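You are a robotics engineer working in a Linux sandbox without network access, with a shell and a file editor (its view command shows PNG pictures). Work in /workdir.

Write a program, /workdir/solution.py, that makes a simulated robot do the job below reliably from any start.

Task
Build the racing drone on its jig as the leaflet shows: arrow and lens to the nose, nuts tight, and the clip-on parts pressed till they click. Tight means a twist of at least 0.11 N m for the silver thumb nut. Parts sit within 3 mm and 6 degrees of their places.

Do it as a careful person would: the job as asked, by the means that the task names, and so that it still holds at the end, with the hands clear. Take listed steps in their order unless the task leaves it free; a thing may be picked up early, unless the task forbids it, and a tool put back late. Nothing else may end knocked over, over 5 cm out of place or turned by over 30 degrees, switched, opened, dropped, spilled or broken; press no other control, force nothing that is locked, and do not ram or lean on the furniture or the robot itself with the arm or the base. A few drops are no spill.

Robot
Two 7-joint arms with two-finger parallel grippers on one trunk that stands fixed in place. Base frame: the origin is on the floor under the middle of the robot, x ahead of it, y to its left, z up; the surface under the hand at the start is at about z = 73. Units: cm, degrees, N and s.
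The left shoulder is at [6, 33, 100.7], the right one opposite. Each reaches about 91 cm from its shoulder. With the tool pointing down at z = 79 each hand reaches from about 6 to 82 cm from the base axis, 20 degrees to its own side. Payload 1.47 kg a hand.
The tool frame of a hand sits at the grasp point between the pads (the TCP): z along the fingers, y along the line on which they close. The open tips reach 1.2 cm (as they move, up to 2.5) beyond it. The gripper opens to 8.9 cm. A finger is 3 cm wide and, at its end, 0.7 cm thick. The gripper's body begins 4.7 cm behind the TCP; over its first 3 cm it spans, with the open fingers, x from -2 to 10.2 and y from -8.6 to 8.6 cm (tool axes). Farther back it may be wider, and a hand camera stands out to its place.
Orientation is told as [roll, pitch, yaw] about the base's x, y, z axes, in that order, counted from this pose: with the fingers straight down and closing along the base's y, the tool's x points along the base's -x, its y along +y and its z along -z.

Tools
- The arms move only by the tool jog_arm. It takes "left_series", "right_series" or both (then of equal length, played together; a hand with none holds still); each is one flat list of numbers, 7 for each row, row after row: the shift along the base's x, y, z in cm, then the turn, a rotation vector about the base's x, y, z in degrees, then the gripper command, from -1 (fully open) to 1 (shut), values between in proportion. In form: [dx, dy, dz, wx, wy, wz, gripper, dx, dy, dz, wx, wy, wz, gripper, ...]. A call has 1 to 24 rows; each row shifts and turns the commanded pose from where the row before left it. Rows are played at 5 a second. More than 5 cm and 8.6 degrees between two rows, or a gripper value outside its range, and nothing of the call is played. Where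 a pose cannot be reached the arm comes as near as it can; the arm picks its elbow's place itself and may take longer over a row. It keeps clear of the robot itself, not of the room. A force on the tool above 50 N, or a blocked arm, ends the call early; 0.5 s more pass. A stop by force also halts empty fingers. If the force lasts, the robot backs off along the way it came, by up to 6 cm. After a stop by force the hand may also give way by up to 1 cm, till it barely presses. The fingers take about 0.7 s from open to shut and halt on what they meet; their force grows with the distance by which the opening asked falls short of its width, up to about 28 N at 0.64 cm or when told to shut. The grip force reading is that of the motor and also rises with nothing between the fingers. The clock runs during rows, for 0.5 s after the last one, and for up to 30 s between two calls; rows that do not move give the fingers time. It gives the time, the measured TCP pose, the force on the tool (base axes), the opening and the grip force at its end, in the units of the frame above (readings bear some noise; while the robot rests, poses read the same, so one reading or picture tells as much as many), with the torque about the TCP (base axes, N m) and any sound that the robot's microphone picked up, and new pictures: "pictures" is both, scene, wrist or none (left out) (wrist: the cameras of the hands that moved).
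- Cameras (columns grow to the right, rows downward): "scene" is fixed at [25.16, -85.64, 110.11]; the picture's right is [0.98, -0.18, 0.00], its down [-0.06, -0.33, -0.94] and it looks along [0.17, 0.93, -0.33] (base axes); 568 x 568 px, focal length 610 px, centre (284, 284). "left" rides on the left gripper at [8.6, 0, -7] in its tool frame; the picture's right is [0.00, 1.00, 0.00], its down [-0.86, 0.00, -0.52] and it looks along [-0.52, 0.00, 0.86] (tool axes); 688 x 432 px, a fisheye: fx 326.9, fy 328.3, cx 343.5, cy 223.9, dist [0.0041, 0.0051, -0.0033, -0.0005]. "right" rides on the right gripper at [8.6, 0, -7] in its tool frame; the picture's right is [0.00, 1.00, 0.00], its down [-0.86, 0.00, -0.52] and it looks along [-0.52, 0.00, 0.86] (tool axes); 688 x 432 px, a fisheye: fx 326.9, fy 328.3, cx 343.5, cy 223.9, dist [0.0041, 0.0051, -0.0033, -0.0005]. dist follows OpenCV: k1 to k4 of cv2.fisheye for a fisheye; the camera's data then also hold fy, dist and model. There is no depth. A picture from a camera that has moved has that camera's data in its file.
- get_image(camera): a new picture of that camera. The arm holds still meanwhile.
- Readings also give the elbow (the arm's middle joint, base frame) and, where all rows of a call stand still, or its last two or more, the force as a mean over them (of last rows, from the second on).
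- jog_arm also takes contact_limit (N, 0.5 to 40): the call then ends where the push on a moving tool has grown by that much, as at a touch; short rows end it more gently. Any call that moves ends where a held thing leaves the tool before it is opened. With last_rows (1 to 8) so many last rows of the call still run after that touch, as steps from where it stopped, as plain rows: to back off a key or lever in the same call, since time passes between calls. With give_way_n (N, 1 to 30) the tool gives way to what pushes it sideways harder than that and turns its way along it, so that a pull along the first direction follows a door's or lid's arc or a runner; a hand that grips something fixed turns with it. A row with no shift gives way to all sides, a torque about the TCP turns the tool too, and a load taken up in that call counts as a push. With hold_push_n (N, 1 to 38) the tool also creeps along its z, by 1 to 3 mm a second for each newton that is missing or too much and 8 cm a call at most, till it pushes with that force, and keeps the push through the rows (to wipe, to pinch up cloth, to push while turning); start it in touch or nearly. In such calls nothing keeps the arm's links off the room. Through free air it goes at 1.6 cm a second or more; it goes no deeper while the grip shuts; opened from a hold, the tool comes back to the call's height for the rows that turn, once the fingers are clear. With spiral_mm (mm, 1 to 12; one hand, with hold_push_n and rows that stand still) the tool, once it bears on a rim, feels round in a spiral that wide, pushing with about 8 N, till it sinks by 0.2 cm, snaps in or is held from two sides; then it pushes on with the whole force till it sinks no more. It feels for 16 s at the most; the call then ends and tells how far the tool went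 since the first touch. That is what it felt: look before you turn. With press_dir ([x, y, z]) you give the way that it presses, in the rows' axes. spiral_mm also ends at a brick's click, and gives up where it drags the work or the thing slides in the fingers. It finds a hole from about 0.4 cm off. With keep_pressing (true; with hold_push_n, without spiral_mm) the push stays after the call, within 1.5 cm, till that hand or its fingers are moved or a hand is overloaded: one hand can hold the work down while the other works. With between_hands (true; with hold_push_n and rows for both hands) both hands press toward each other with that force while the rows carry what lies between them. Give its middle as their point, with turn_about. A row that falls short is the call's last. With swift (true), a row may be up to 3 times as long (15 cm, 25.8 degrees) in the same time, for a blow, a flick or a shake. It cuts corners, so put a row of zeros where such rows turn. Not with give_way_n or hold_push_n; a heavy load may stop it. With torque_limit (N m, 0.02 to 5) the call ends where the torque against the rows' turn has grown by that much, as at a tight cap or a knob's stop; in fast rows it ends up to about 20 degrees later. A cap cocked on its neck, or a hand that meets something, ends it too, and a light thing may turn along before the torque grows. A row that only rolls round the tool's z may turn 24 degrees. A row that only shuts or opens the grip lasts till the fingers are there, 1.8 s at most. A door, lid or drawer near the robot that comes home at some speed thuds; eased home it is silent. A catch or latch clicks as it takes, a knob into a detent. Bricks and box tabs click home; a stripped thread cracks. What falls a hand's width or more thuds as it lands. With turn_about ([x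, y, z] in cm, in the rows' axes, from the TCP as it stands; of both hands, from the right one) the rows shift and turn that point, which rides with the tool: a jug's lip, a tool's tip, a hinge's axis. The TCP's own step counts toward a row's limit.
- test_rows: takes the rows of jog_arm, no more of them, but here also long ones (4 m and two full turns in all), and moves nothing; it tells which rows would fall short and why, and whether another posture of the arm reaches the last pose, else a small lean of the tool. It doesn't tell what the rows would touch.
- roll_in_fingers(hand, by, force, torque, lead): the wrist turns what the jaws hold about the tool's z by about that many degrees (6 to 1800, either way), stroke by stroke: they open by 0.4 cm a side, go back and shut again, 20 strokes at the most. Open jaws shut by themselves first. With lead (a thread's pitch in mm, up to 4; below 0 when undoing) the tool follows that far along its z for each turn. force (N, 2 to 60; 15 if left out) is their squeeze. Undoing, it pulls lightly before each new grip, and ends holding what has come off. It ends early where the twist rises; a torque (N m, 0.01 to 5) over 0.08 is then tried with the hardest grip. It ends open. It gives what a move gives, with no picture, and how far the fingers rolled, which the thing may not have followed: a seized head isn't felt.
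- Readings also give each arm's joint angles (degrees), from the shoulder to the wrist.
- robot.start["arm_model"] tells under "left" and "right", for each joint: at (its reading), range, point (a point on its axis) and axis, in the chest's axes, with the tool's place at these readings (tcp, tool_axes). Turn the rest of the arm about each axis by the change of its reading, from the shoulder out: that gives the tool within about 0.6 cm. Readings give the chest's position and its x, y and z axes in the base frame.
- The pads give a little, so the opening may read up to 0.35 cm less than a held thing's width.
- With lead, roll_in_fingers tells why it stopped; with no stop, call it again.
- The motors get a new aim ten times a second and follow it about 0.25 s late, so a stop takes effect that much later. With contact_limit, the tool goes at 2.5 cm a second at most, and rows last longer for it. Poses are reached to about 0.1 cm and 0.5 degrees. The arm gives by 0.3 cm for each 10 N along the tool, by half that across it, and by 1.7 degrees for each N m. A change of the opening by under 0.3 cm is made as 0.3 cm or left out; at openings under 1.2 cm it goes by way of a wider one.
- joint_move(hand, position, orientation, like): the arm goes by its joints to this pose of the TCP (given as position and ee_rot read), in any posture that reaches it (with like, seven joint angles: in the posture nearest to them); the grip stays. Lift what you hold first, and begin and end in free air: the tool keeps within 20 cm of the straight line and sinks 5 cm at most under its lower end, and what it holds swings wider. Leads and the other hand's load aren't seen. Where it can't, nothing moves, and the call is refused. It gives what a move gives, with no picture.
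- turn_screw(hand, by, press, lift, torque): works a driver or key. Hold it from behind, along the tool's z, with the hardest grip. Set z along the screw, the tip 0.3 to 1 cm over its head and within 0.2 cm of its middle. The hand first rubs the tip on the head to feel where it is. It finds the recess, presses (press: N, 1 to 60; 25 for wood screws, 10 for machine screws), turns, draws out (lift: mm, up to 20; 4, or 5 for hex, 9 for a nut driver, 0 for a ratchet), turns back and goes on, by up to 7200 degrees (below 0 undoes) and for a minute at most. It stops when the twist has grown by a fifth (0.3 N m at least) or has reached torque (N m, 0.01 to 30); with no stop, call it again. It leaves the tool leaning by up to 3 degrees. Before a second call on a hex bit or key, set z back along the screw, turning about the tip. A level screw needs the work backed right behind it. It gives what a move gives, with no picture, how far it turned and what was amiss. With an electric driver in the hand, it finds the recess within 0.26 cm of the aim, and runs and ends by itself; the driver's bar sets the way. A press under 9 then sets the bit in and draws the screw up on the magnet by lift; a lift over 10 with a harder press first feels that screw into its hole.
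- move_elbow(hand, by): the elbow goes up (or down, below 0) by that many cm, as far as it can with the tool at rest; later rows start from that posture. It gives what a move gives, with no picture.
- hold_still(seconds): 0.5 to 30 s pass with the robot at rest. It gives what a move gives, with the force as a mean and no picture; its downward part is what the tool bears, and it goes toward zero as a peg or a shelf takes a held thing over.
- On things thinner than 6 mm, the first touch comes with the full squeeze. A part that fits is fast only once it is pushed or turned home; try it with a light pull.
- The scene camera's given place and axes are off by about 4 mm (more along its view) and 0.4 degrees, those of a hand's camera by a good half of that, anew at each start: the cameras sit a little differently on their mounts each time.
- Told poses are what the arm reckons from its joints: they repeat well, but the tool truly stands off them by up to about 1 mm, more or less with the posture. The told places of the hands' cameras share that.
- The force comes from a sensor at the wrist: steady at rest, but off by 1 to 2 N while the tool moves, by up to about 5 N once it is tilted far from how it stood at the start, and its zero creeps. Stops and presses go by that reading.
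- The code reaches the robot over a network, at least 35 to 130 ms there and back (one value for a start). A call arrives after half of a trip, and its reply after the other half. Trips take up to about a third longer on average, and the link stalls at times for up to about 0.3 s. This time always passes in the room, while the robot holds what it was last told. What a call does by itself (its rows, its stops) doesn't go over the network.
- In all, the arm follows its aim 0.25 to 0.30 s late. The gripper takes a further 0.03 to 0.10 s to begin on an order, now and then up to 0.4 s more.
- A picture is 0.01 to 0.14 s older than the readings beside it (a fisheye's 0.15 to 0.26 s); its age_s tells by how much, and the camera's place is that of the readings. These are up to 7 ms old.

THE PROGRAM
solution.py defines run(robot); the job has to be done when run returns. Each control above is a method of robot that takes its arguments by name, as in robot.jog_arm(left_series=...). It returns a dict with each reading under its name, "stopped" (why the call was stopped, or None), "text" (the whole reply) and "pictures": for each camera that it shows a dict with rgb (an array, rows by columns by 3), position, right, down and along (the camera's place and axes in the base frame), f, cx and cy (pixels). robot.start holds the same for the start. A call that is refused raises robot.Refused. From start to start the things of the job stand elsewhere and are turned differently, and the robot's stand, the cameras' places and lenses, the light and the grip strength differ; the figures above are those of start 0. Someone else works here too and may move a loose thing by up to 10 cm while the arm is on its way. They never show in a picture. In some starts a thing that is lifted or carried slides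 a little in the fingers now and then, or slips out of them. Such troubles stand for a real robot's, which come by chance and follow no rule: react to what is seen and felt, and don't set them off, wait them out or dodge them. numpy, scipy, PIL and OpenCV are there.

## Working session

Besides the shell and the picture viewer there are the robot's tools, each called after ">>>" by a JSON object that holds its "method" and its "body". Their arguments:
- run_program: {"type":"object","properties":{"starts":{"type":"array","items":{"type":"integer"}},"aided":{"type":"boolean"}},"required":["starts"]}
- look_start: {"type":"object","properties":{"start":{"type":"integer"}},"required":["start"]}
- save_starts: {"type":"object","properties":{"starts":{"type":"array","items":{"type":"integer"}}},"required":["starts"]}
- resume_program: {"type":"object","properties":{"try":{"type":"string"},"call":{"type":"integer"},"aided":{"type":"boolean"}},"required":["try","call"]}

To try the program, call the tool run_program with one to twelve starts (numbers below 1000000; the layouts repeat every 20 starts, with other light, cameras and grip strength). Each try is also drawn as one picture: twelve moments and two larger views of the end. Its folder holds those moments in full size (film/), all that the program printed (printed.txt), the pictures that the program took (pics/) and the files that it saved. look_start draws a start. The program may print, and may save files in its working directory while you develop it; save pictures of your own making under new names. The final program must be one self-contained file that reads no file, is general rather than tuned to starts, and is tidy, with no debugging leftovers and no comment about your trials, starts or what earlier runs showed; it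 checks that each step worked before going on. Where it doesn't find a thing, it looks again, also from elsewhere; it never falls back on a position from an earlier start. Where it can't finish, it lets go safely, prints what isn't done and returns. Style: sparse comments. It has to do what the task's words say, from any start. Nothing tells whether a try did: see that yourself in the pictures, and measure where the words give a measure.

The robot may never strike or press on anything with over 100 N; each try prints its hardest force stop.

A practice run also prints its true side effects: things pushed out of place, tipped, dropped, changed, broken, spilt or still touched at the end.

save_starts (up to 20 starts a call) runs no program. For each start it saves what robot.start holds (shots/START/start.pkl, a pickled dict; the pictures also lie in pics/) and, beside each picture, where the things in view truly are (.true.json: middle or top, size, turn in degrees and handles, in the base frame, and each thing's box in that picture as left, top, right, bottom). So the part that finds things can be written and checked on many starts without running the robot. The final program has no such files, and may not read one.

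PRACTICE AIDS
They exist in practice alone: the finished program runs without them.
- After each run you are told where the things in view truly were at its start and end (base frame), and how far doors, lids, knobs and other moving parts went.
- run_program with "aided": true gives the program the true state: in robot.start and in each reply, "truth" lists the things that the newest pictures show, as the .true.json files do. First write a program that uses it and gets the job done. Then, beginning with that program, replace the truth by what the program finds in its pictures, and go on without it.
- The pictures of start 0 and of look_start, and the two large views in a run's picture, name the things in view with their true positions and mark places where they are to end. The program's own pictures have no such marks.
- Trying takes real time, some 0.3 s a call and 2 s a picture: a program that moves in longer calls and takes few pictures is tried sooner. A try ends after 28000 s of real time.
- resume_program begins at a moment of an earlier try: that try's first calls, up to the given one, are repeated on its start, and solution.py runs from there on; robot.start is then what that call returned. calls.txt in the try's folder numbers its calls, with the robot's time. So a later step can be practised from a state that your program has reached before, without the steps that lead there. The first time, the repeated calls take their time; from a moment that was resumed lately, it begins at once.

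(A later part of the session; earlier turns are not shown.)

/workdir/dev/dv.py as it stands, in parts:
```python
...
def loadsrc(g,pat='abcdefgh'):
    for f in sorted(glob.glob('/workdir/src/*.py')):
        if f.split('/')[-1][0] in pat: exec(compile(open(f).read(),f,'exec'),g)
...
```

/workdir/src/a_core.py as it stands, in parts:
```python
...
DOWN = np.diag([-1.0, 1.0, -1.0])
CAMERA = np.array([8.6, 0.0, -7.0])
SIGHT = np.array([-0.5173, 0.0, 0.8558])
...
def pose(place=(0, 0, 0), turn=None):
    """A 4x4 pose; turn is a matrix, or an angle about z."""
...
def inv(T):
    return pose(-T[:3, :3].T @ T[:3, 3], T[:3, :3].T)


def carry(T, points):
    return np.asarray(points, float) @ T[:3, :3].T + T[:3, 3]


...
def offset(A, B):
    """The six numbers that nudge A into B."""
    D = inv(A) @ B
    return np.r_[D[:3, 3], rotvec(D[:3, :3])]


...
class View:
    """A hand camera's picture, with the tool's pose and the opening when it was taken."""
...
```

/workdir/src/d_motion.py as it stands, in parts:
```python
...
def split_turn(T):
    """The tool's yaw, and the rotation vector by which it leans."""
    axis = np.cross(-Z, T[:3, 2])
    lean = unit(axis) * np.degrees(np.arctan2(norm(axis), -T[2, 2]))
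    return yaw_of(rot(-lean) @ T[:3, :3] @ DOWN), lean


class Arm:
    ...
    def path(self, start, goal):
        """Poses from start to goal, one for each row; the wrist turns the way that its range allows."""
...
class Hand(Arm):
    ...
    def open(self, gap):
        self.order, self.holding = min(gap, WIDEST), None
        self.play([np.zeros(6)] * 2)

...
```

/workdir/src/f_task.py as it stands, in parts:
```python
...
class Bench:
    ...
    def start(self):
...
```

```bash
cd /workdir; cat src/d_motion.py src/e_plan.py
```

```text
# ---------------------------------------------------------------- the robot

class Trouble(Exception):
    """A step didn't go as planned; the caller looks again and tries anew."""


class Dropped(Trouble):
    pass


def split_turn(T):
    """The tool's yaw, and the rotation vector by which it leans."""
    axis = np.cross(-Z, T[:3, 2])
    lean = unit(axis) * np.degrees(np.arctan2(norm(axis), -T[2, 2]))
    return yaw_of(rot(-lean) @ T[:3, :3] @ DOWN), lean


class Arm:
    """An arm's kinematics."""

    def __init__(self, start, side):
        model = start['arm_model'][side]
        chest = pose(start['chest position'], np.array(start['chest axes'], float).T)
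        self.at, self.limits = np.array(model['at'], float), np.array(model['range'], float)
        self.points, self.axes = carry(chest, model['point']), unit(np.array(model['axis']) @ chest[:3, :3].T)
        self.tcp = chest @ pose(model['tcp'], Rotation.from_matrix(np.array(model['tool_axes']).T).as_matrix())
        self.shoulder = self.points[0]

    def forward(self, joints):
        R, t = np.eye(3), np.zeros(3)
        points, axes = np.zeros((2, 7, 3))
        for i, turn in enumerate(rot(self.axes * (joints - self.at)[:, None])):
            points[i], axes[i] = R @ self.points[i] + t, R @ self.axes[i]
            R, t = R @ turn, t + R @ (self.points[i] - turn @ self.points[i])
        return pose(t, R) @ self.tcp, points, axes

    def bearing(self, T):
        return float(np.degrees(np.arctan2(*(T[:3, 3] - self.shoulder)[1::-1])))

    def distance(self, T):
        return norm((T[:3, 3] - self.shoulder)[:2])

    def twist(self, T):
        """How far the camera's side of the hand is turned away from straight outward."""
        return wrap(split_turn(T)[0] - 180 - self.bearing(T))

    def posture(self, T):
        """The joint angles, with the elbow straight above, that reach the pose; None if there are none."""
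        joints = np.array([self.bearing(T) * np.sign(self.axes[0, 2]), 20, 0, 100, 0, 60,
                           -self.twist(T) * np.sign(self.axes[6] @ self.tcp[:3, 2])])
        free = [0, 1, 3, 4, 5, 6]
        for _ in range(30):
            now, points, axes = self.forward(joints)
            miss = np.r_[T[:3, 3] - now[:3, 3], 20 * np.radians(rotvec(T[:3, :3] @ now[:3, :3].T))]
            if np.abs(miss).max() < 0.03:
                inside = (joints > self.limits[:, 0] + 6) & (joints < self.limits[:, 1] - 6)
                return joints if inside.all() else None
            J = np.vstack([np.cross(axes, now[:3, 3] - points).T, 20 * axes.T])[:, free]
            step = np.degrees(J.T @ np.linalg.solve(J @ J.T + 0.5 * np.eye(6), miss))
            joints[free] += step * min(1, 25 / np.abs(step).max())
        return None

    def reaches(self, T):
        farther = shifted(T, heading(self.bearing(T)) * 1.5)
        return 23 < self.distance(T) < 88 and abs(self.twist(T)) < 163 and self.posture(farther) is not None

    def path(self, start, goal):
        """Poses from start to goal, one for each row; the wrist turns the way that its range allows."""
        (yaw, lean), (end_yaw, end_lean) = split_turn(start), split_turn(goal)
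        turn = wrap(end_yaw - yaw)
        if abs(turn) > 20:
            turn = self.twist(goal) - self.twist(start) + wrap(self.bearing(goal) - self.bearing(start))
        shift = goal[:3, 3] - start[:3, 3]
        count = int(max(norm(shift) / 3.5, (abs(turn) + norm(end_lean - lean)) / 7.5)) + 1
        nearest = min(25, self.distance(start), self.distance(goal))
        poses = []
        for s in np.arange(1, count + 1) / count:
            T = pose(start[:3, 3] + s * shift, rot(lean + s * (end_lean - lean)) @ tool(yaw + s * turn))
            poses.append(shifted(T, heading(self.bearing(T)) * max(nearest - self.distance(T), 0)))
        return poses


class Hand(Arm):
    def __init__(self, robot, readings, side):
        super().__init__(robot.start, side)
        self.robot, self.readings, self.side = robot, readings, side
        self.order = self.gap
        self.holding = None
        self.mount = np.zeros(6)

    def read(self, name):
        return np.array(self.readings[f'{self.side}_{name}'], float)

    @property
    def T(self):
        turn = Rotation.from_euler('xyz', self.read('ee_rot'), degrees=True).as_matrix()
        return pose(self.read('position'), turn @ DOWN)

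    @property
    def gap(self):
        return float(self.read('finger_gap'))

    @property
    def force(self):
        return self.read('force')

    def call(self, name, **arguments):
        reply = getattr(self.robot, name)(**arguments)
        self.readings.update(reply)
        if self.holding and self.gap < 0.6 * self.holding:
            self.holding = None
            raise Dropped('the part left the fingers')
        return reply

    def play(self, rows, **options):
        """Plays rows of shift and turn; tells whether they ran to their end."""
        grip = float(np.clip(1 - 2 * self.order / WIDEST, -1, 1))
        for first in range(0, len(rows), 24):
            series = [float(v) for row in rows[first:first + 24] for v in (*row, grip)]
            if self.call('jog_arm', **{self.side + '_series': series}, **options)['stopped']:
                return False
        return True

    def follow(self, poses, rest=1, **options):
        poses = [self.T] + poses
        rows = [np.r_[b[:3, 3] - a[:3, 3], rotvec(b[:3, :3] @ a[:3, :3].T)] for a, b in zip(poses, poses[1:])]
        return self.play(rows + [np.zeros(6)] * rest, **options)

    def go(self, goal, **options):
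        return self.follow(self.path(self.T, goal), **options)

    def shift(self, by, step=3.5, **options):
        count = int(norm(by) / step) + 1
        return self.play([np.r_[by / count, 0, 0, 0]] * count, **options)

    def settle(self, goal, point=np.zeros(3), within=0.025, tries=5):
        """Corrects until the given point of the tool's frame, and the tool's turn, match the goal."""
        for _ in range(tries):
            miss = carry(goal, point) - carry(self.T, point)
            if norm(miss * [1, 1, 0.4]) < within and norm(offset(self.T, goal)[3:]) < 10 * within:
                return
            self.go(goal)

    def jump(self, goal):
        """Goes by the joints, which also brings the elbow back to its best place."""
        joints = self.posture(goal)
        angles = Rotation.from_matrix(goal[:3, :3] @ DOWN).as_euler('xyz', degrees=True)
        try:
            self.call('joint_move', hand=self.side, position=goal[:3, 3].tolist(), orientation=angles.tolist(),
                      **({} if joints is None else {'like': joints.tolist()}))
        except self.robot.Refused:
            return False
        return True

    def open(self, gap):
        self.order, self.holding = min(gap, WIDEST), None
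        self.play([np.zeros(6)] * 2)

    def shut(self):
        self.order = 0.0
        self.play([np.zeros(6)] * 2)

    def look(self):
        picture = self.robot.get_image(camera=self.side)['pictures'][self.side]
        return View(picture, self.T, self.gap, self.mount)


# ---------------------------------------------------------------- grips

class Grip:
    """A hold on a part: the finger tips are at (x, 0, z) of the frame in which it lies on the table."""

    def __init__(self, width, x, z, yaw, pitch=0.0, builds=True):
        self.width, self.pitch, self.builds = width, pitch, builds
        axes = tool(yaw, pitch)
        tips = np.array([x, 0, z + 1.5 * abs(np.sin(np.radians(pitch)))])
        self.T = pose(tips - axes[:, 2] * tip_reach(width), axes)


def grips(width, x, z, yaws, steepest, builds=True):
    """Grips at these yaws, upright or leaning; those that lean by more than steepest only serve to fetch."""
    return [Grip(width, x, z, yaw, pitch, builds and abs(pitch) <= steepest)
            for yaw in yaws for pitch in (0, 10, -10, 20, -20, 32, -32)]


QUARTERS, EIGHTHS = (0, 90, 180, 270), range(0, 360, 45)
GRIPS = {
    CLAMP: grips(5.49, 0, 0.85, QUARTERS, 0), SPEED: grips(4.09, 0, 0.06, QUARTERS, 0),
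    FLIGHT: grips(4.09, 0, 0.06, QUARTERS, 0), POD: grips(2.6, 0, 1.0, (0, 180), 10),
    DECK: grips(5.49, 0, 2.0, (0, 180), 0), NUT: grips(1.77, 0, 0.6, range(0, 360, 30), 0),
    BATTERY: grips(2.9, 0, 1.5, (0, 180), 10) + grips(7.38, 0, 1.5, (90, 270), 0, False),
    ANTENNA: grips(1.8, -2.0, 0.25, (0, 180), 0, False)}
for _kind in ARMS.values():
    GRIPS[_kind] = (grips(1.47, 3.5, 0.08, [0], 10) + grips(1.47, 3.5, 0.08, [180], 0, False)
                    + grips(2.7, MOTOR, 1.0, (45, 90, 135, 225, 270, 315), 0, False))
for _kind in PROPELLERS.values():
    GRIPS[_kind] = grips(1.36, 0, 0.82, range(0, 360, 30), 10)


def hand_clearance(T, gap, things):
    """How far the fingers, and how far the hand's body, stay from the things."""
    out = []
    for part in (fingers(gap), BODY):
        least = 9.0
        for thing in things:
            between = inv(T) @ thing.T
            if norm(between[:3, 3]) < thing.kind.radius + (14 if part is not BODY else 24):
                least = min(least, part.clearance(carry(between, thing.kind.shape.cloud)).min())
        out.append(least)
    return out


class Step:
    """One part's place on the jig, and the height at which it meets the post, pin or socket."""

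    def __init__(self, kind, place, yaw, entry, press=0.0):
        self.kind, self.entry, self.press = kind, entry, press
        period = 30 if kind is NUT or kind in PROPELLERS.values() else kind.period
        period = 90 if kind is ANTENNA else period
        self.goals = [pose(place, yaw + float(angle)) for angle in range(0, 360, period)]


def leaflet_steps():
    corners = [(a, b, 45 + 90 * k, 'red' if k % 2 else 'blue') for k, (a, b) in enumerate(CORNERS)]
    stack = PLATE_TOP + 0.8
    deck_top, rim = stack + 3.05, PLATE_TOP + SOCKET_DEPTH
    steps = [Step(ARMS[colour], (a * POST, b * POST, PLATE_TOP), yaw, POST_TIP) for a, b, yaw, colour in corners]
    steps += [Step(CLAMP, (0, 0, PLATE_TOP + 0.5), 0, POST_TIP), Step(SPEED, (0, 0, stack), 0, PIN_TIP),
              Step(FLIGHT, (0, 0, stack + 0.8), 0, PIN_TIP), Step(ANTENNA, (TAIL_SOCKET, 0, PLATE_TOP), 0, rim, 30),
              Step(POD, (NOSE_SOCKET, 0, PLATE_TOP), 0, rim, 30), Step(DECK, (0, 0, stack), 0, POST_TIP)]
    steps += [Step(NUT, (a * POST, b * POST, deck_top), 0, POST_TIP) for a, b in CORNERS]
    steps += [Step(BATTERY, (0, 0, deck_top), 0, deck_top + 0.45, 30)]
    return steps + [Step(PROPELLERS[colour], np.array([a * POST, b * POST, PLATE_TOP + 2.1]) + MOTOR * heading(yaw), 0,
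                         PLATE_TOP + SHAFT_TIP, 30) for a, b, yaw, colour in corners]
```

```bash
cd /workdir; cat src/f_task.py dev/h_base.py dev/h_e1.py
```

```text
# ---------------------------------------------------------------- the job

LOOSE = [0.5, 0.5, 0.5, 1, 1, 3]
HIGH = 14.0


class Bench:
    def __init__(self, robot):
        self.readings = dict(robot.start)
        self.hands = [Hand(robot, self.readings, side) for side in ('left', 'right')]
        self.active = None
        self.level = 73.0
        self.table = self.jig = None
        self.loose, self.built, self.fixed = [], [], []

    # ------------------------------------------------------------ getting about

    def park(self, hand):
        return pose([28, 56 * np.sign(hand.shoulder[1]), self.level + 36], tool(180))

    def use(self, hand):
        if self.active not in (None, hand):
            self.swing(self.active, self.park(self.active))
        self.active = hand

    def lowest(self, T, gap):
        return carry(T, np.vstack([fingers(gap).corners, BODY.corners]))[:, 2].min()

    def raised(self, T, gap, height=9.5):
        """The pose, or the nearest above it at which all of the hand is this high over the table."""
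        return shifted(T, Z * max(0.0, self.level + height - self.lowest(T, gap)))

    def leaflet_room(self, T, gap):
        if self.table is None:
            return 9.0
        return self.table.leaflet.clearance(carry(T, np.vstack([fingers(gap).corners, BODY.cloud]))).min()

    def travel(self, hand, goal, height=9.5):
        """Goes up, across and down to the goal, round or over the leaflet."""
        now = hand.T
        up, over = self.raised(now, hand.gap, height), self.raised(goal, hand.gap, height)
        back = [shifted(T, -heading(hand.bearing(T)) * max(hand.distance(T) - 40, 0)) for T in (up, over)]
        high = [self.raised(T, hand.gap, height + 24) for T in (up, over)]
        for via in ([], back[:1], back[1:], back, high):
            stops = [up] + via + [over]
            across = [T for a, b in zip(stops, stops[1:]) for T in hand.path(a, b)]
            if all(self.leaflet_room(T, hand.gap) > 2.0 for T in across[:-1]):
                break
        poses = hand.path(now, up) + [up] if up[2, 3] > now[2, 3] + 0.3 else []
        poses += across + ([over] + hand.path(over, goal) if over[2, 3] > goal[2, 3] + 0.01 else [])
        if not hand.follow(poses, rest=2):
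            raise Trouble('the arm was stopped on its way')

    def swing(self, hand, goal):
        """Takes the empty hand to a pose high over the table, by its joints where that way is clear."""
        self.use(hand)
        if self.lowest(hand.T, hand.gap) < self.level + HIGH - 0.7:
            hand.go(self.raised(hand.T, hand.gap, HIGH))
        first, last = hand.read('joint angles'), hand.posture(goal)
        way = [] if last is None else [hand.forward(q)[0] for q in np.linspace(first, last, 14)]
        if way and all(self.leaflet_room(T, hand.gap) > 3 and self.lowest(T, hand.gap) > self.level + 11 for T in way):
            if hand.jump(goal):
                return
        self.travel(hand, goal, HIGH)

    def look_down(self, hand, spot, height):
        """A picture with the spot well in view, clear of the fingers."""
        for yaw, pitch in ((180, 15), (180, 31), (135, 15), (225, 15), (90, 15), (270, 15)):
            R = tool(yaw, pitch)
            T = pose(np.r_[spot[:2], self.level + height] - R @ CAMERA, R)
            if hand.posture(T) is not None and hand.distance(T) > 17:
                self.swing(hand, T)
                return hand.look()
        return None

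    def nearest(self, spot):
        return min(self.hands, key=lambda hand: norm((hand.shoulder - spot)[:2]))

    # ------------------------------------------------------------ looking

    def screens(self, view, things=(), held=None):
        out = [(fingers(view.gap), view.tcp, 0.12)] + [(t.kind.shape, t.T, 0.08) for t in things]
        return out + ([(held.kind.shape, held.T, 0.12)] if held else [])

    def match(self, shape, view, guess, sigma, reach, turn, screens=()):
        """Fits the shape after a search of the given reach and turn about the guess's z."""
        start = guess
        for span, angle, width in ((reach, turn, 2.5), (reach / 4, turn / 4, 1.2)):
            outline = Outline(view, shape, start, screens, 250)
            if len(outline.points):
                spans = [(span, span / 7)] * 2 + [(0, 0)] * 3 + [(angle, angle / 4)]
                start = nudged(start, search([outline], spans, width))
        return Fit(shape, [view], guess, sigma, lambda _: screens, start)

    def find_jig(self):
        for x, y in ((52, 8), (40, 8), (64, 8), (52, 30), (52, -15)):
            view = self.look_down(self.nearest(np.array([x, y, 0])), (x, y), 42)
            found = sightings([view], self.level, [JIG]) if view else []
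            if found and found[0].score > 0.4:
                fit = self.match(JIG.shape, view, found[0].T, [1, 1, 0.02, 0.01, 0.01, 5], 0.8, 6, self.screens(view))
                self.jig = Thing(JIG, fit.T)
                return
        raise Trouble('the jig is not to be seen')

    def calibrate(self, hand):
        """Finds how the camera sits on the hand, from its own fingers and from the jig seen from several sides."""
        middle = carry(self.jig.T, [0, 0, 2])
        outward = hand.bearing(self.jig.T) + 180
        sights = []
        for twist, pitch in ((-135, 0), (-70, 20), (0, 0), (0, 40), (70, 20), (135, 0)):
            R = tool(outward + twist, pitch)
            T = pose(middle - R @ (CAMERA + 23 * rot(Y * 10) @ SIGHT), R)
            T = self.raised(T, WIDEST, HIGH)
            if hand.reaches(T) and self.leaflet_room(T, WIDEST) > 2:
                self.swing(hand, T)
                view = hand.look()
                fit = self.match(JIG.shape, view, self.jig.T, LOOSE, 0.8, 2, self.screens(view))
                if fit.support > 0.35:
                    sights.append((view, fit, None, [0.04] * 3 + [0.06] * 3))
                fit = self.match(fingers(view.gap), view, view.tcp, [0.3] * 3 + [0.4] * 3, 0.5, 0)
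                if fit.support > 0.35:
                    sights.append((view, fit, view.tcp, [0.05] * 3 + [0.2] * 3))
        terms = [(view.told, inv(view.cam) @ fit.T, known,
                  np.linalg.inv(np.linalg.cholesky(fit.cov + np.diag(np.square(noise)))))
                 for view, fit, known, noise in sights]
        flat = pose(self.jig.T[:3, 3], yaw_of(self.jig.T))

        def misses(x):
            jig = nudged(flat, x[6:])
            return np.hstack([weight @ offset(nudged(told, x[:6]) @ seen, jig if known is None else known)
                              for told, seen, known, weight in terms] + [x / ([0.25] * 6 + [1, 1, 1, 0.03, 0.03, 2])])

        x = least_squares(misses, np.zeros(12), loss='soft_l1', diff_step=1e-4).x
        hand.mount, hand.jig = x[:6], nudged(flat, x[6:] * [1, 1, 1, 0, 0, 1])
        self.jig.T = hand.jig
        self.debug = sights, misses(x)

    def survey(self, wanted):
        """Looks over the whole table, and from other places too if that doesn't show all that is wanted."""
        views, found = [], []
        rounds = ([(11, -36), (-13, -36), (-13, -12), (11, -12), (11, 12), (-13, 12), (-13, 36), (11, 36)],
                  [(0, 46), (18, 24), (-2, 24), (-20, 24), (-20, 0), (19, 0), (18, -24), (-2, -24), (-20, -24), (0, -46)])
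        for spots, height in zip(rounds, (42, 34)):
            spots = carry(self.jig.T, np.c_[spots, np.zeros(len(spots))])
            new = [self.look_down(self.nearest(spot), spot, height) for spot in spots]
            new = [view for view in new if view]
            views += new
            if self.table is None:
                self.table = Table(views, self.level, self.jig.T)
            found = sorted(found + sightings(new, self.level, [k for k in wanted if wanted[k]]), key=lambda t: -t.score)
            self.loose = self.table.sort_out(found, wanted, [self.jig] + self.fixed)
            if sum(thing.score > 0.5 for thing in self.loose) == sum(wanted.values()):
                break
        self.views = views

    def start(self):
        for hand in self.hands:
            hand.open(WIDEST)
            if not hand.jump(self.park(hand)):
                self.travel(hand, self.park(hand))
        self.find_jig()
        self.survey(KIT)
        for hand in self.hands[::-1]:
            self.calibrate(hand)

    # ------------------------------------------------------------ choosing a grip

    def effort(self, hand, T):
        return max(abs(hand.distance(T) - 46) - 12, 0) / 6 + max(abs(hand.twist(T)) - 100, 0) / 25

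    def room(self, hand, T, gap, things):
        """The fingers' clearance at this pose; below 0 if the hand can't get there."""
        if not (hand.reaches(T) and hand.reaches(self.raised(T, gap))) or self.leaflet_room(T, gap) < 1.0:
            return -1.0
        if carry(T, BODY.corners)[:, 2].min() < self.level + 1.0:
            return -1.0
        tips, body = hand_clearance(T, gap, things)
        return tips if body > 0.5 else -1.0

    def others(self, thing):
        return [t for t in self.loose + self.fixed + self.built + [self.jig] if t is not thing]

    def choose(self, thing, step):
        """The easiest (hand, grip, goal) that takes the thing straight to its place, or None."""
        lying = thing.T @ inv(thing.kind.lies)
        options = []
        for hand in self.hands:
            for grip in (g for g in GRIPS[thing.kind] if g.builds):
                pick = lying @ grip.T
                for goal in step.goals:
                    put = self.jig.T @ goal @ inv(thing.kind.lies) @ grip.T
                    cost = self.effort(hand, pick) + self.effort(hand, put) + abs(grip.pitch) / 3
                    options.append((cost + abs(hand.twist(pick) - hand.twist(put)) / 300, hand, grip, goal, pick, put))
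        best, rooms = (99, None), {}
        for cost, hand, grip, goal, pick, put in sorted(options, key=lambda o: o[0]):
            if cost >= best[0]:
                break
            if (hand, grip) not in rooms:
                rooms[hand, grip] = self.room(hand, pick, grip.width + 1.0, self.others(thing))
            cost += 4 * max(0.8 - rooms[hand, grip], 0)
            if rooms[hand, grip] > 0.1 and cost < best[0] and self.room(
                    hand, put, grip.width + 0.4, self.built + [self.jig]) > -0.3:
                best = cost, (hand, grip, goal)
        return best[1]

    # ------------------------------------------------------------ taking a part

    def spot(self, view, thing, reach=4.0):
        """Updates a loose thing's pose from a close view; tells whether it is still there."""
        kind = thing.kind
        plan = Plan([view], self.level, thing.place, kind.radius + reach + 1, 0.12)
        found = [t for t in plan.find(kind, 0.25) if norm(t.place - thing.place) < reach]
        if not found:
            return False
        best = max(found, key=lambda t: t.score - 0.1 * norm(t.place - thing.place))
        was, now = (yaw_of(t.T @ inv(kind.lies)) for t in (thing, best))
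        lying = pose(best.place, was + wrap(now - was, kind.period))
        shape = Shape().add(kind.shape, kind.lies)
        fit = self.match(shape, view, lying, [0.5, 0.5, 0.03, 0.1, 0.1, 6], 0.5, 0 if kind is NUT else 8,
                         self.screens(view))
        self.note('spot', thing, fit, best.score)
        thing.T = pose(fit.T[:3, 3], yaw_of(fit.T)) @ kind.lies
        return fit.support > 0.3

    def note(self, *args):
        pass

    def pick(self, hand, thing, grip):
        """Takes the thing; returns its pose in the tool's frame."""
        hand.order = WIDEST
        T = thing.T @ inv(thing.kind.lies) @ grip.T
        self.swing(hand, self.raised(T, WIDEST, HIGH))
        if hand.gap < WIDEST - 0.3:
            hand.open(WIDEST)
        if not self.spot(hand.look(), thing):
            raise Trouble(f'the {thing.kind.name} is no longer where it was')
        T = thing.T @ inv(thing.kind.lies) @ grip.T
        hand.order = gap = min(grip.width + 1.0, WIDEST)
        above = self.raised(T, gap, 4.2)
        if not hand.follow(hand.path(hand.T, above)):
            raise Trouble('the hand met something')
        floor = shifted(T, Z * (self.level - self.lowest(T, gap)))
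        hand.go(shifted(floor, -Z * 0.4), contact_limit=3, rest=0)
        rise = hand.T[2, 3] - floor[2, 3]
        self.note('touch', hand, rise, offset(floor, hand.T))
        if rise > 0.3:
            raise Trouble('the fingers met something')
        hand.go(shifted(T, Z * rise))
        before = hand.T
        hand.shut()
        if abs(hand.gap - grip.width) > 0.25:
            raise Trouble(f'the grip on the {thing.kind.name} is amiss')
        hand.holding = grip.width
        held = inv(shifted(before, -Z * rise)) @ thing.T
        self.note('grip', hand, held, inv(grip.T) @ thing.kind.lies)
        return held
import pickle, time
np.set_printoptions(precision=2,suppress=True,linewidth=190)
PICS=[]; TAG=['']
def look(self):
    p=self.robot.get_image(camera=self.side)['pictures'][self.side]
    p=dict(p,tcp=self.T[:3,3],R=self.T[:3,:3],gap=self.gap,hand=self.side,tag=TAG[0],mount=self.mount.copy(),q=self.read('joint angles'),call=CALLS[0]); PICS.append(p); CALLS[0]+=1
    v=View(p,self.T,self.gap,self.mount); v.index=len(PICS)-1
    return v
Hand.look=look
CALLS=[0]; _call=Hand.call
def call(self,name,**k):
    CALLS[0]+=1
    try: r=_call(self,name,**k)
    finally:
        r=self.readings; self.reply=dict(r)
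        extra={k:v for k,v in r.items() if 'sound' in k or 'heard' in k}
        LOG.write('%d %s %s %s -> %s %s F%s M%s gap %.2f %s\n'%(CALLS[0],self.side,name,{a:b for a,b in k.items() if 'series' not in a and a not in('like','orientation')},self.T[:3,3],self.read('ee_rot'),self.force,self.read('moment'),self.gap,r.get('stopped') or ''))
        t=[l for l in r['text'].split('\n') if not l.startswith(('left_','right_','chest','clock'))]
        if any(t): LOG.write('    '+' | '.join(t)[:600]+'\n')
        LOG.flush()
    return r
Hand.call=call
LOG=open('log.txt','w')
FITS=[]
def note(self,what,*a):
    if what=='spot': print(' spot',a[0].kind.name,'score %.2f sup %.2f'%(a[2],a[1].support),a[1].T[:3,3],'%.1f'%yaw_of(a[1].T),'pic',len(PICS)-1)
    elif what=='touch': print(' touch %.2f'%a[1],a[2])
    elif what=='grip': print(' grip gap %.2f'%a[0].gap,offset(a[2],a[1]))
    else: print(' ',what,*a)
Bench.note=note
def hold_fit(b,hand,view,kind,held,sig):
    f=b.match(kind.shape,view,view.tcp@held,sig,.3,1.5,b.screens(view)); H=inv(view.tcp)@f.T
    print(' held sup %.2f n %d'%(f.support,f.count),offset(held,H),'sd',np.sqrt(np.diag(f.cov)),'pic',view.index); return H
def jig_fit(b,hand,view,kind,held):
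    f=b.match(JIG.shape,view,hand.jig,[.12,.12,.08,.12,.12,.2],.2,0,b.screens(view,b.built,Thing(kind,view.tcp@held)))
    print(' jig sup %.2f n %d'%(f.support,f.count),offset(hand.jig,f.T),'sd',np.sqrt(np.diag(f.cov))); return f.T
def run(robot):
    b=Bench(robot)
    try:
        b.start(); print('calls',CALLS)
        for step in leaflet_steps()[:2]:
            thing=[t for t in b.loose if t.kind is step.kind][0]
            hand,grip,goal=b.choose(thing,step); print(step.kind.name,hand.side,grip.pitch)
            held=b.pick(hand,thing,grip)
            hand.go(b.raised(hand.T,hand.gap),rest=2)
            held=hold_fit(b,hand,hand.look(),step.kind,held,[.15,.15,.03,.3,.3,2])
            ent=lambda J,dz,d=(0,0):J@shifted(goal,Z*(step.entry+dz-goal[2,3]))@pose((*d,0))@inv(held)
            b.travel(hand,ent(hand.jig,2))
            v=hand.look(); held=hold_fit(b,hand,v,step.kind,held,[.05,.05,.03,.3,.3,.5]); J=jig_fit(b,hand,v,step.kind,held)
            print('calls',CALLS)
            for d in [(0,0),(.06,0),(-.06,0),(0,.06),(0,-.06),(.12,0),(-.12,0),(0,.12),(0,-.12),(.2,0),(-.2,0),(0,.2),(0,-.2),(0,0)]:
                c=CALLS[0]; T=ent(J,.35,d); hand.go(T); hand.settle(T,held[:3,3]); c=CALLS[0]-c
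                rel=lambda:offset(J@shifted(goal,Z*(step.entry-goal[2,3])),hand.T@held)
                r0=rel(); f0=hand.force
                ok=hand.shift(-Z*1.1,step=.3,contact_limit=4)
                print(d,c,r0,'->',rel(),ok,'F',(hand.force-f0)@(J@goal)[:3,:3])
                if d!=(0,0) or c==0 or len(b.built)>5: pass
                hand.shift(Z*(.5-rel()[2]))
            hand.shift(-Z*1.2,step=.3,contact_limit=6)
            ok=hand.shift(-Z*(step.entry-goal[2,3]+rel()[2]+.2),step=1,contact_limit=6); print('down',rel(),ok,hand.force,'want',goal[2,3]-step.entry)
            hand.open(grip.width+.6); hand.go(b.raised(hand.T,hand.gap,HIGH),rest=2)
            b.loose.remove(thing); thing.T=J@goal; b.built.append(thing); hand.look()
    finally: pickle.dump(PICS,open('pics.pkl','wb'))
```

```bash
cd /workdir; cat dev/dv.py | head -60; cat > dev/c1.py <<'E'
import sys,pickle; sys.path.insert(0,'dev')
from dv import *
loadsrc(globals(),'abcd')
np.set_printoptions(precision=3,suppress=True,linewidth=190)
P=pickle.load(open('runs/009_start0/pics.pkl','rb'))
print(P[0].keys())
for i,p in enumerate(P):
    T=pose(p['tcp'],p['R']); v=View(p,T,p['gap'])
    D=inv(T)@v.told
    nom=pose(CAMERA,np.array([Y,np.cross(SIGHT,Y),SIGHT]).T)
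    print(i,p['hand'],p['tcp'].round(1),'yaw %.0f'%split_turn(T)[0],D[:3,3],offset(nom,D)[3:],'base',v.told[:3,3]-carry(T,CAMERA),p['position'])
E
python dev/c1.py
```

```text
import sys, pickle, glob, json, time
sys.path.insert(0,'/workdir/dev')
import numpy as np, cv2
np.set_printoptions(precision=3,suppress=True,linewidth=160)
def loadsrc(g,pat='abcdefgh'):
    for f in sorted(glob.glob('/workdir/src/*.py')):
        if f.split('/')[-1][0] in pat: exec(compile(open(f).read(),f,'exec'),g)
def save(n,im): cv2.imwrite(n,np.ascontiguousarray(np.clip(im,0,255).astype(np.uint8)[...,::-1]))
def draw(view,outs,size=480,pad=12,gamma=.7,box=None,label='',meas=False):
    uv=np.vstack([o.uv for o in outs]) if box is None else np.array(box,float)
    if not len(uv): uv=np.array([[200,100],[480,380.]])
    c=(uv.min(0)+uv.max(0))/2; r=(uv.max(0)-uv.min(0)).max()/2+pad; s=size/(2*r)
    M=np.array([[s,0,size/2-s*c[0]],[0,s,size/2-s*c[1]]])
    im=cv2.warpAffine(255*(np.clip(view.rgb,0,255)/255)**gamma,M,(size,size),flags=cv2.INTER_CUBIC); im=np.clip(im,0,255).astype(np.uint8)
    for k,o in enumerate(outs):
        if not len(o.uv): continue
        g,w=o.measure(2)
        for p,gg,ww,sh in zip(o.uv@M[:,:2].T+M[:,2],g,w,o.share):
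            col=((0,255,0),(0,255,255))[k%2] if ww>.3*sh and abs(gg)<1 else (255,0,255)
            cv2.circle(im,(int(round(p[0]*8)),int(round(p[1]*8))),7,col,-1,cv2.LINE_AA,3)
    for j,l in enumerate(label.split('\n')): cv2.putText(im,l,(4,16+16*j),0,.5,(0,0,0),3); cv2.putText(im,l,(4,16+16*j),0,.5,(255,255,0),1)
    return im
def sheet(ims,cols=4):
    ims=list(ims); ims+=[np.zeros_like(ims[0])]*(-len(ims)%cols)
    return np.vstack([np.hstack(ims[i:i+cols]) for i in range(0,len(ims),cols)])
def truth(start):
    T={}
    for f in sorted(glob.glob('/workdir/shots/%d/pics/*.true.json'%(start%20))):
        for x in json.load(open(f))['things']:
            if 'centre' in x: T[(x['name'],tuple(x['centre']))]=x
    return list(T.values())
def mkV(g):
    return lambda p,mount=np.zeros(6): g['View'](p,g['pose'](p['tcp'],p['R']),p.get('gap',8.88),mount)
dict_keys(['position', 'right', 'down', 'along', 'f', 'cx', 'cy', 'fy', 'dist', 'model', 'age_s', 'rgb', 'tcp', 'R', 'gap', 'hand', 'tag', 'mount', 'q', 'call'])
0 left [ 45.5   8.  106. ] yaw 180 [ 8.569 -0.098 -7.   ] [-0.035  0.041 -0.042] base [-0.03   0.098 -0.009] [ 51.93   8.13 114.98]
1 left [ 30.6  49.3 106. ] yaw 180 [ 8.545 -0.046 -7.007] [-0.062  0.019  0.002] base [-0.055  0.046 -0.007] [ 37.09  49.36 115.  ]
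2 left [ 54.5  49.4 106.1] yaw 180 [ 8.56  -0.09  -7.002] [-0.066  0.085  0.073] base [-0.04   0.09  -0.009] [ 60.96  49.45 115.08]
3 left [ 54.7  25.4 106. ] yaw -180 [ 8.534 -0.078 -7.041] [-0.02   0.06   0.016] base [-0.075  0.077  0.023] [ 61.13  25.52 115.04]
4 left [ 30.7  25.2 106. ] yaw 180 [ 8.549 -0.094 -6.985] [-0.078  0.007 -0.057] base [-0.045  0.094 -0.027] [ 37.13  25.26 114.99]
5 left [ 30.8   1.3 106. ] yaw -180 [ 8.544 -0.111 -6.966] [-0.072  0.023  0.026] base [-0.045  0.111 -0.047] [ 37.23   1.38 114.98]
6 left [ 54.6   1.2 106. ] yaw 180 [ 8.585 -0.103 -7.01 ] [-0.017  0.027 -0.033] base [-0.017  0.103  0.005] [ 61.1    1.31 115.02]
7 right [ 54.8 -22.7 106. ] yaw 180 [ 8.446  0.079 -7.108] [ 0.019 -0.052  0.039] base [-0.177 -0.079  0.065] [ 61.15 -22.77 115.06]
8 right [ 30.8 -22.8 106. ] yaw -180 [ 8.509  0.028 -7.069] [-0.174  0.124 -0.054] base [-0.105 -0.028  0.043] [ 37.14 -22.8  115.03]
9 right [48.2 13.6 89.4] yaw 93 [ 8.58   0.113 -7.06 ] [0.059 0.069 0.   ] base [-0.114  0.015  0.06 ] [48.5   5.08 96.54]
10 right [43.3 15.2 88.6] yaw 158 [ 8.524  0.055 -7.102] [ 0.051  0.163 -0.166] base [-0.119 -0.01   0.071] [48.5  13.06 98.14]
11 right [48.  13.  89.4] yaw -132 [ 8.46  -0.049 -7.085] [-0.071 -0.006 -0.027] base [-0.131 -0.07   0.085] [53.61 19.31 96.55]
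12 right [41.8  6.2 88.8] yaw -132 [ 8.551 -0.061 -7.11 ] [-0.069  0.034 -0.042] base [-0.118 -0.039  0.053] [43.07  7.71 99.71]
13 right [50.6  8.6 88.6] yaw -62 [ 8.658 -0.129 -7.097] [0.016 0.047 0.024] base [-0.124 -0.041  0.111] [47.89 13.61 98.21]
14 right [48.5 13.3 89.5] yaw 3 [ 8.692  0.005 -7.065] [ 0.118 -0.043  0.065] base [-0.092  0.     0.065] [39.81 12.88 96.6 ]
15 left [48.6 13.  89.5] yaw 20 [ 8.535  0.099 -7.   ] [ 0.031 -0.032 -0.016] base [0.027 0.115 0.   ] [40.55 10.15 96.47]
16 left [48.8 18.2 88.5] yaw 85 [ 8.477 -0.024 -7.035] [ 0.033  0.188 -0.126] base [ 0.036  0.125 -0.009] [48.33 12.66 98.06]
17 left [48.1 13.  89.4] yaw 154 [ 8.489 -0.083 -7.03 ] [0.045 0.071 0.059] base [-0.064  0.123  0.03 ] [55.86  9.46 96.43]
18 left [39.6 17.  88.8] yaw 155 [ 8.504 -0.08  -7.041] [-0.026  0.077  0.003] base [-0.056  0.115 -0.03 ] [41.46 16.21 99.66]
19 left [44.6  9.2 88.6] yaw -135 [ 8.592 -0.068 -6.993] [-0.009  0.008 -0.06 ] base [-0.051  0.045 -0.009] [48.64 13.26 98.11]
20 left [48.4 12.7 89.5] yaw -71 [ 8.625  0.    -6.995] [-0.041 -0.014 -0.057] base [-0.008  0.024 -0.005] [45.56 20.84 96.45]
21 right [ 38.  -20.5  88.2] yaw -180 [ 8.5    0.084 -7.09 ] [ 0.02  -0.018 -0.08 ] base [-0.1   -0.084  0.09 ] [ 46.52 -20.53  95.3 ]
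22 right [ 37.9 -20.6  85. ] yaw 179 [ 8.463  0.04  -7.08 ] [0.027 0.055 0.001] base [-0.138 -0.038  0.08 ] [ 46.32 -20.85  92.06]
23 right [43.1  7.7 84.3] yaw -134 [ 8.477 -0.069 -7.105] [-0.038  0.042  0.044] base [-0.135 -0.04   0.105] [49.01 13.78 91.45]
24 right [43.2  7.6 89.5] yaw -134 [ 8.515 -0.048 -7.075] [-0.095 -0.051  0.009] base [-0.094 -0.028  0.075] [49.01 13.77 96.6 ]
25 left [33.8 32.  88.2] yaw -75 [ 8.679  0.    -6.98 ] [-0.039 -0.014 -0.055] base [-0.02   0.077 -0.02 ] [31.58 40.39 95.26]
26 left [33.9 31.8 85. ] yaw -77 [ 8.665  0.026 -6.99 ] [-0.031 -0.011 -0.037] base [ 0.01   0.069 -0.01 ] [31.93 40.18 92.08]
27 left [53.6  7.9 84.3] yaw -46 [ 8.654  0.052 -6.995] [ 0.007 -0.071 -0.009] base [-0.001  0.075 -0.005] [47.54 14.12 91.28]
28 left [53.4  8.  89.3] yaw -45 [ 8.585  0.082 -7.   ] [ 0.058 -0.086 -0.059] base [0.069 0.047 0.   ] [47.42 14.13 96.29]
```

```bash
cd /workdir; cat > dev/c2.py <<'E'
import sys,pickle; sys.path.insert(0,'dev')
from dv import *
loadsrc(globals(),'abcd')
np.set_printoptions(precision=3,suppress=True,linewidth=190)
nom=pose(CAMERA,np.array([Y,np.cross(SIGHT,Y),SIGHT]).T)
for s in range(6):
    S=pickle.load(open(f'shots/{s}/start.pkl','rb'))
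    for side in ('left','right'):
        T=pose(S[side+'_position'],Rotation.from_euler('xyz',S[side+'_ee_rot'],degrees=True).as_matrix()@DOWN)
        v=View(S['pictures'][side],T,8.88); D=inv(T)@v.told
        print(s,side,S[side+'_position'],S[side+'_ee_rot'],D[:3,3],offset(nom,D)[3:], S['pictures'][side]['position'],S['pictures'][side]['along'])
E
python dev/c2.py; sed -n 1,60p runs/009_start0/log.txt | grep -v "joints allow" | cut -c1-220 | head -40; head -30 runs/009_start0/calls.txt
```

```text
0 left [44.45, 29.52, 99.38] [0.1, 0.0, -0.1] [ 8.58   0.097 -7.01 ] [ 0.003 -0.024 -0.085] [ 35.87  29.62 106.39] [ 0.517  0.    -0.856]
0 right [43.82, -14.82, 106.12] [0.0, 0.0, 0.0] [ 8.67 -0.03 -7.07] [-0.    -0.072 -0.055] [ 35.15 -14.85 113.19] [ 0.517 -0.001 -0.856]
1 left [37.45, 27.17, 107.7] [-0.1, 0.0, 0.1] [ 8.51  -0.057 -6.96 ] [0.041 0.002 0.101] [ 28.94  27.11 114.66] [ 0.517 -0.001 -0.856]
1 right [39.07, -55.61, 108.62] [0.0, 0.0, 0.0] [ 8.48  0.06 -7.09] [0.021 0.018 0.092] [ 30.59 -55.55 115.71] [ 0.517  0.    -0.856]
2 left [41.04, 21.33, 104.78] [0.0, 0.1, 0.1] [ 8.482  0.075 -6.985] [ 0.    -0.005 -0.083] [ 32.57  21.39 111.78] [ 0.516  0.001 -0.857]
2 right [44.15, -13.83, 100.77] [0.0, 0.0, 0.0] [ 8.65  0.03 -7.09] [-0.     0.045 -0.074] [ 35.5  -13.8  107.86] [ 0.517  0.001 -0.856]
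3 left [45.36, 9.08, 105.17] [0.1, 0.2, 0.0] [ 8.474  0.032 -6.97 ] [ 0.034 -0.004 -0.09 ] [ 36.91   9.1  112.17] [ 0.514  0.001 -0.858]
3 right [44.98, -28.95, 99.68] [0.0, 0.0, 0.1] [ 8.58   0.105 -7.09 ] [ 0.025 -0.041 -0.044] [ 36.4  -28.86 106.77] [ 0.517  0.    -0.856]
4 left [36.5, 28.44, 108.89] [0.1, 0.0, 0.1] [ 8.44   0.027 -6.96 ] [-0.067 -0.002  0.035] [ 28.06  28.44 115.85] [ 0.518  0.002 -0.855]
4 right [44.87, -11.57, 105.67] [0.0, -0.2, 0.1] [ 8.615  0.115 -7.07 ] [-0.008 -0.031 -0.057] [ 36.23 -11.47 112.71] [ 0.52   0.    -0.854]
5 left [43.14, 16.79, 106.21] [0.0, -0.1, 0.0] [ 8.608  0.05  -7.035] [-0.011  0.01  -0.069] [ 34.52  16.84 113.23] [ 0.519  0.    -0.855]
5 right [41.86, -19.76, 106.26] [0.0, 0.0, 0.0] [ 8.61 -0.07 -7.06] [-0.087  0.021 -0.022] [ 33.25 -19.83 113.32] [ 0.519  0.    -0.855]
1 left jog_arm {} -> [44.46 29.5  99.38] [ 0.1  0.  -0.1] F[-0.1  0.1  0.1] M[ 0.   -0.02  0.01] gap 8.88 
2 left joint_move {'hand': 'left', 'position': [28.0, 56.0, 109.0]} -> [ 27.97  56.05 108.94] [  0.1   0.  180. ] F[ 0.3 -0.1  0.2] M[0.01 0.05 0.01] gap 8.88 
3 right jog_arm {} -> [ 43.82 -14.82 106.12] [0. 0. 0.] F[0.1 0.  0. ] M[ 0.01  0.   -0.01] gap 8.88 
4 right joint_move {'hand': 'right', 'position': [28.0, -56.0, 109.0]} -> [ 28.   -55.97 109.01] [  0.1  -0.1 180. ] F[ 0.  -0.1  0.4] M[0.03 0.01 0.  ] gap 8.88 
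5 left joint_move {'hand': 'left', 'position': [45.504771209631656, 8.0, 106.01267542809484]} -> [ 45.48   8.02 105.99] [   0.1   15.1 -180. ] F[-0.1  0.2  0. ] M[-0.02 -0.02  0.01] gap 8.88 
7 left joint_move {'hand': 'left', 'position': [30.61901229803281, 49.22819891053507, 106.01267542809484]} -> [ 30.65  49.29 106.02] [  0.2  15.  180. ] F[ 0.2  0.1 -0.1] M[-0.01  0.04  0.  ] gap 8.88 
9 left joint_move {'hand': 'left', 'position': [54.61894565820923, 49.284756003001895, 106.01267542809484]} -> [ 54.52  49.36 106.09] [  0.   15.1 180. ] F[ 0.1 -0.3  0. ] M[0.05 0.02 0.02] gap 8.88 
11 left joint_move {'hand': 'left', 'position': [54.675502750630265, 25.284822642786317, 106.01267542809484]} -> [ 54.71  25.42 106.03] [   0.    15.  -179.8] F[ 0.1  0.1 -0.2] M[-0.01  0.02  0.01] gap 8.88 
13 left joint_move {'hand': 'left', 'position': [30.67556939045385, 25.2282655503195, 106.01267542809484]} -> [ 30.68  25.2  106.03] [  0.   15.  179.7] F[ 0.1  0.1 -0.2] M[0.   0.02 0.  ] gap 8.88 
15 left joint_move {'hand': 'left', 'position': [30.732126482874886, 1.2283321901039246, 106.01267542809484]} -> [ 30.78   1.27 106.04] [  -0.1   15.  -179.9] F[ 0.2  0.1 -0.1] M[-0.01  0.04  0.01] gap 8.88 
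17 left joint_move {'hand': 'left', 'position': [54.7320598430513, 1.284889282570746, 106.01267542809484]} -> [ 54.59   1.17 106.05] [   0.3   14.8 -180. ] F[-0.2  0.2 -0.1] M[-0.03 -0.02  0.  ] gap 8.88 
19 left joint_move {'hand': 'left', 'position': [28.0, 56.0, 109.0]} -> [ 28.1   56.03 109.01] [   0.     0.  -179.8] F[ 0.1  0.1 -0.1] M[-0.01  0.01  0.  ] gap 8.88 
20 right joint_move {'hand': 'right', 'position': [54.788616935472334, -22.715044077644826, 106.01267542809484]} -> [ 54.8  -22.68 106.03] [  0.   14.8 179.9] F[0.6 0.1 0.1] M[-0.01  0.07  0.02] gap 8.88 
22 right joint_move {'hand': 'right', 'position': [30.788683575295924, -22.77160117011165, 106.01267542809484]} -> [ 30.75 -22.77 106.  ] [  -0.2   15.  -179.8] F[0.6 0.3 0.5] M[-0.04  0.11  0.02] gap 8.88 
24 right joint_move {'hand': 'right', 'position': [48.185268908051626, 13.554745554620443, 89.45053030331873]} -> [48.18 13.63 89.45] [ 0.   0.2 92.9] F[ 0.   0.  -0.1] M[ 0.01 -0.01  0.02] gap 8.88 
26 right joint_move {'hand': 'right', 'position': [43.367378857852714, 15.243165879257635, 88.56375216577888]} -> [43.33 15.25 88.57] [  0.   19.8 157.6] F[0.6 0.4 0.1] M[-0.06  0.08 -0.01] gap 8.88 
28 right joint_move {'hand': 'right', 'position': [47.99629077692525, 13.031969752138766, 89.45053030331874]} -> [47.97 13.02 89.45] [   0.1    0.1 -132.3] F[0.2 0.  0.3] M[ 0.    0.03 -0.01] gap 8.88 
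30 right joint_move {'hand': 'right', 'position': [41.78350264443699, 6.22199223536329, 88.76252758382415]} -> [41.77  6.19 88.77] [   0.    39.9 -132.3] F[1.5 0.1 0.1] M[-0.03  0.21  0.14] gap 8.88 
32 right joint_move {'hand': 'right', 'position': [50.6218548722054, 8.624858788174615, 88.56375216577888]} -> [50.65  8.63 88.57] [  0.   20.1 -62.3] F[ 0.1 -0.7  0. ] M[ 0.14  0.03 -0.01] gap 8.88 
34 right joint_move {'hand': 'right', 'position': [48.49957680991571, 13.268000349098378, 89.45053030331874]} -> [48.48 13.29 89.52] [-0.2  0.1  2.9] F[ 0.2 -0.3 -0.2] M[0.07 0.02 0.  ] gap 8.88 
36 right joint_move {'hand': 'right', 'position': [28.0, -56.0, 109.0]} -> [ 27.95 -55.96 109.02] [  -0.1    0.1 -180. ] F[ 0.5 -0.4  0.1] M[0.07 0.06 0.01] gap 8.88 
37 left joint_move {'hand': 'left', 'position': [48.57883110130302, 13.041893348543468, 89.45399767916153]} -> [48.61 12.96 89.47] [ 0.1  0.  19.8] F[ 0.   0.3 -0.2] M[-0.04 -0.01  0.01] gap 8.88 
39 left joint_move {'hand': 'left', 'position': [48.783913548953024, 18.142949015571574, 88.56375216577888]} -> [48.83 18.18 88.54] [-0.1 20.1 84.7] F[ 0.1 -0.1  0. ] M[ 0.01  0.03 -0.01] gap 8.88 
41 left joint_move {'hand': 'left', 'position': [48.02364109004157, 13.069666088773776, 89.45399767916152]} -> [48.14 13.05 89.43] [  0.   -0.2 154.5] F[-0.1  0.2 -0.1] M[-0.03  0.    0.  ] gap 8.88 
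43 left jog_arm {} -> [39.62 16.97 88.8 ] [  0.1  40.  154.9] F[-0.2  0.   0. ] M[0.03 0.02 0.03] gap 8.88 
45 left joint_move {'hand': 'left', 'position': [44.577446127179414, 9.2696721223232, 88.56375216577888]} -> [44.63  9.21 88.61] [   0.    19.9 -135.4] F[-0.1  0.1 -0.4] M[ 0.   -0.01  0.01] gap 8.88 
47 left joint_move {'hand': 'left', 'position': [48.39658141890259, 12.657449174014792, 89.45399767916152]} -> [48.42 12.69 89.47] [ -0.2  -0.1 -70.5] F[ 0.  -0.2 -0.1] M[0.04 0.   0.  ] gap 8.88 
49 left joint_move {'hand': 'left', 'position': [28.0, 56.0, 109.0]} -> [ 27.93  55.98 109.02] [  0.   -0.1 179.9] F[ 0.   0.1 -0.1] M[-0.02  0.02  0.01] gap 8.88 
50 right joint_move {'hand': 'right', 'position': [38.05, -20.57, 88.2338479694204]} -> [ 38.02 -20.5   88.21] [   0.2    0.  -179.8] F[0.4 0.  0.3] M[0.02 0.05 0.  ] gap 8.88 
52 right jog_arm {} -> [ 37.87 -20.74  79.8 ] [ -0.1   0.1 178.3] F[0.2 0.1 0.6] M[0.01 0.03 0.01] gap 2.49 
53 right jog_arm {'contact_limit': 3} -> [ 38.   -20.63  75.49] [  0.    0.  178.8] F[0.3 0.1 0.9] M[0.   0.06 0.  ] gap 2.49 stopped in row 2 (right hand): the force on the tool changed by as much as was asked; the comm
54 right jog_arm {} -> [ 37.87 -20.69  75.5 ] [ -0.1   0.  178.8] F[-0.1  0.   0.3] M[0.01 0.01 0.  ] gap 2.49 
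55 right jog_arm {} -> [ 37.89 -20.69  75.51] [ -0.1   0.  178.8] F[0.3 0.1 0.3] M[0. 0. 0.] gap 1.44 
56 right jog_arm {} -> [ 37.86 -20.62  84.98] [ -0.1   0.  178.8] F[ 0.2  0.  -0.1] M[ 0.02  0.01 -0.01] gap 1.44 
58 right jog_arm {} -> [43.1   7.72 84.33] [  -0.3    0.1 -134.5] F[0.1 0.  0. ] M[0.02 0.01 0.02] gap 1.44 
60 right jog_arm {} -> [43.16  7.7  82.69] [   0.1    0.4 -134.1] F[ 0.2  0.  -0.1] M[0.02 0.01 0.02] gap 1.44 
61 right jog_arm {} -> [43.15  7.71 82.68] [  -0.3    0.1 -134. ] F[-0.1  0.1 -0.1] M[ 0.02 -0.04  0.01] gap 1.44 
62 right jog_arm {} -> [43.25  7.67 82.66] [   0.1    0.5 -134. ] F[ 0.2  0.  -0.1] M[0.02 0.03 0.01] gap 1.44 
63 right jog_arm {} -> [43.12  7.7  82.65] [  -0.3    0.2 -134. ] F[ 0.1 -0.2 -0.3] M[0.04 0.01 0.02] gap 1.44 
64 right jog_arm {} -> [43.22  7.68 82.62] [   0.1    0.5 -134.6] F[ 0.3 -0.1 -0.2] M[0.04 0.03 0.02] gap 1.44 
1 1.0 s jog_arm
2 4.2 s joint_move
3 5.3 s jog_arm
4 8.7 s joint_move
5 12.1 s joint_move
6 12.2 s get_image
7 15.8 s joint_move
8 15.9 s get_image
9 18.4 s joint_move
10 18.5 s get_image
11 20.9 s joint_move
12 21.0 s get_image
13 23.6 s joint_move
14 23.8 s get_image
15 26.2 s joint_move
16 26.4 s get_image
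17 28.7 s joint_move
18 28.8 s get_image
19 32.1 s joint_move
20 34.3 s joint_move
21 34.5 s get_image
22 36.3 s joint_move
23 36.4 s get_image
24 45.5 s joint_move
25 45.6 s get_image
26 47.4 s joint_move
27 47.5 s get_image
28 50.3 s joint_move
29 50.4 s get_image
30 52.9 s joint_move
```

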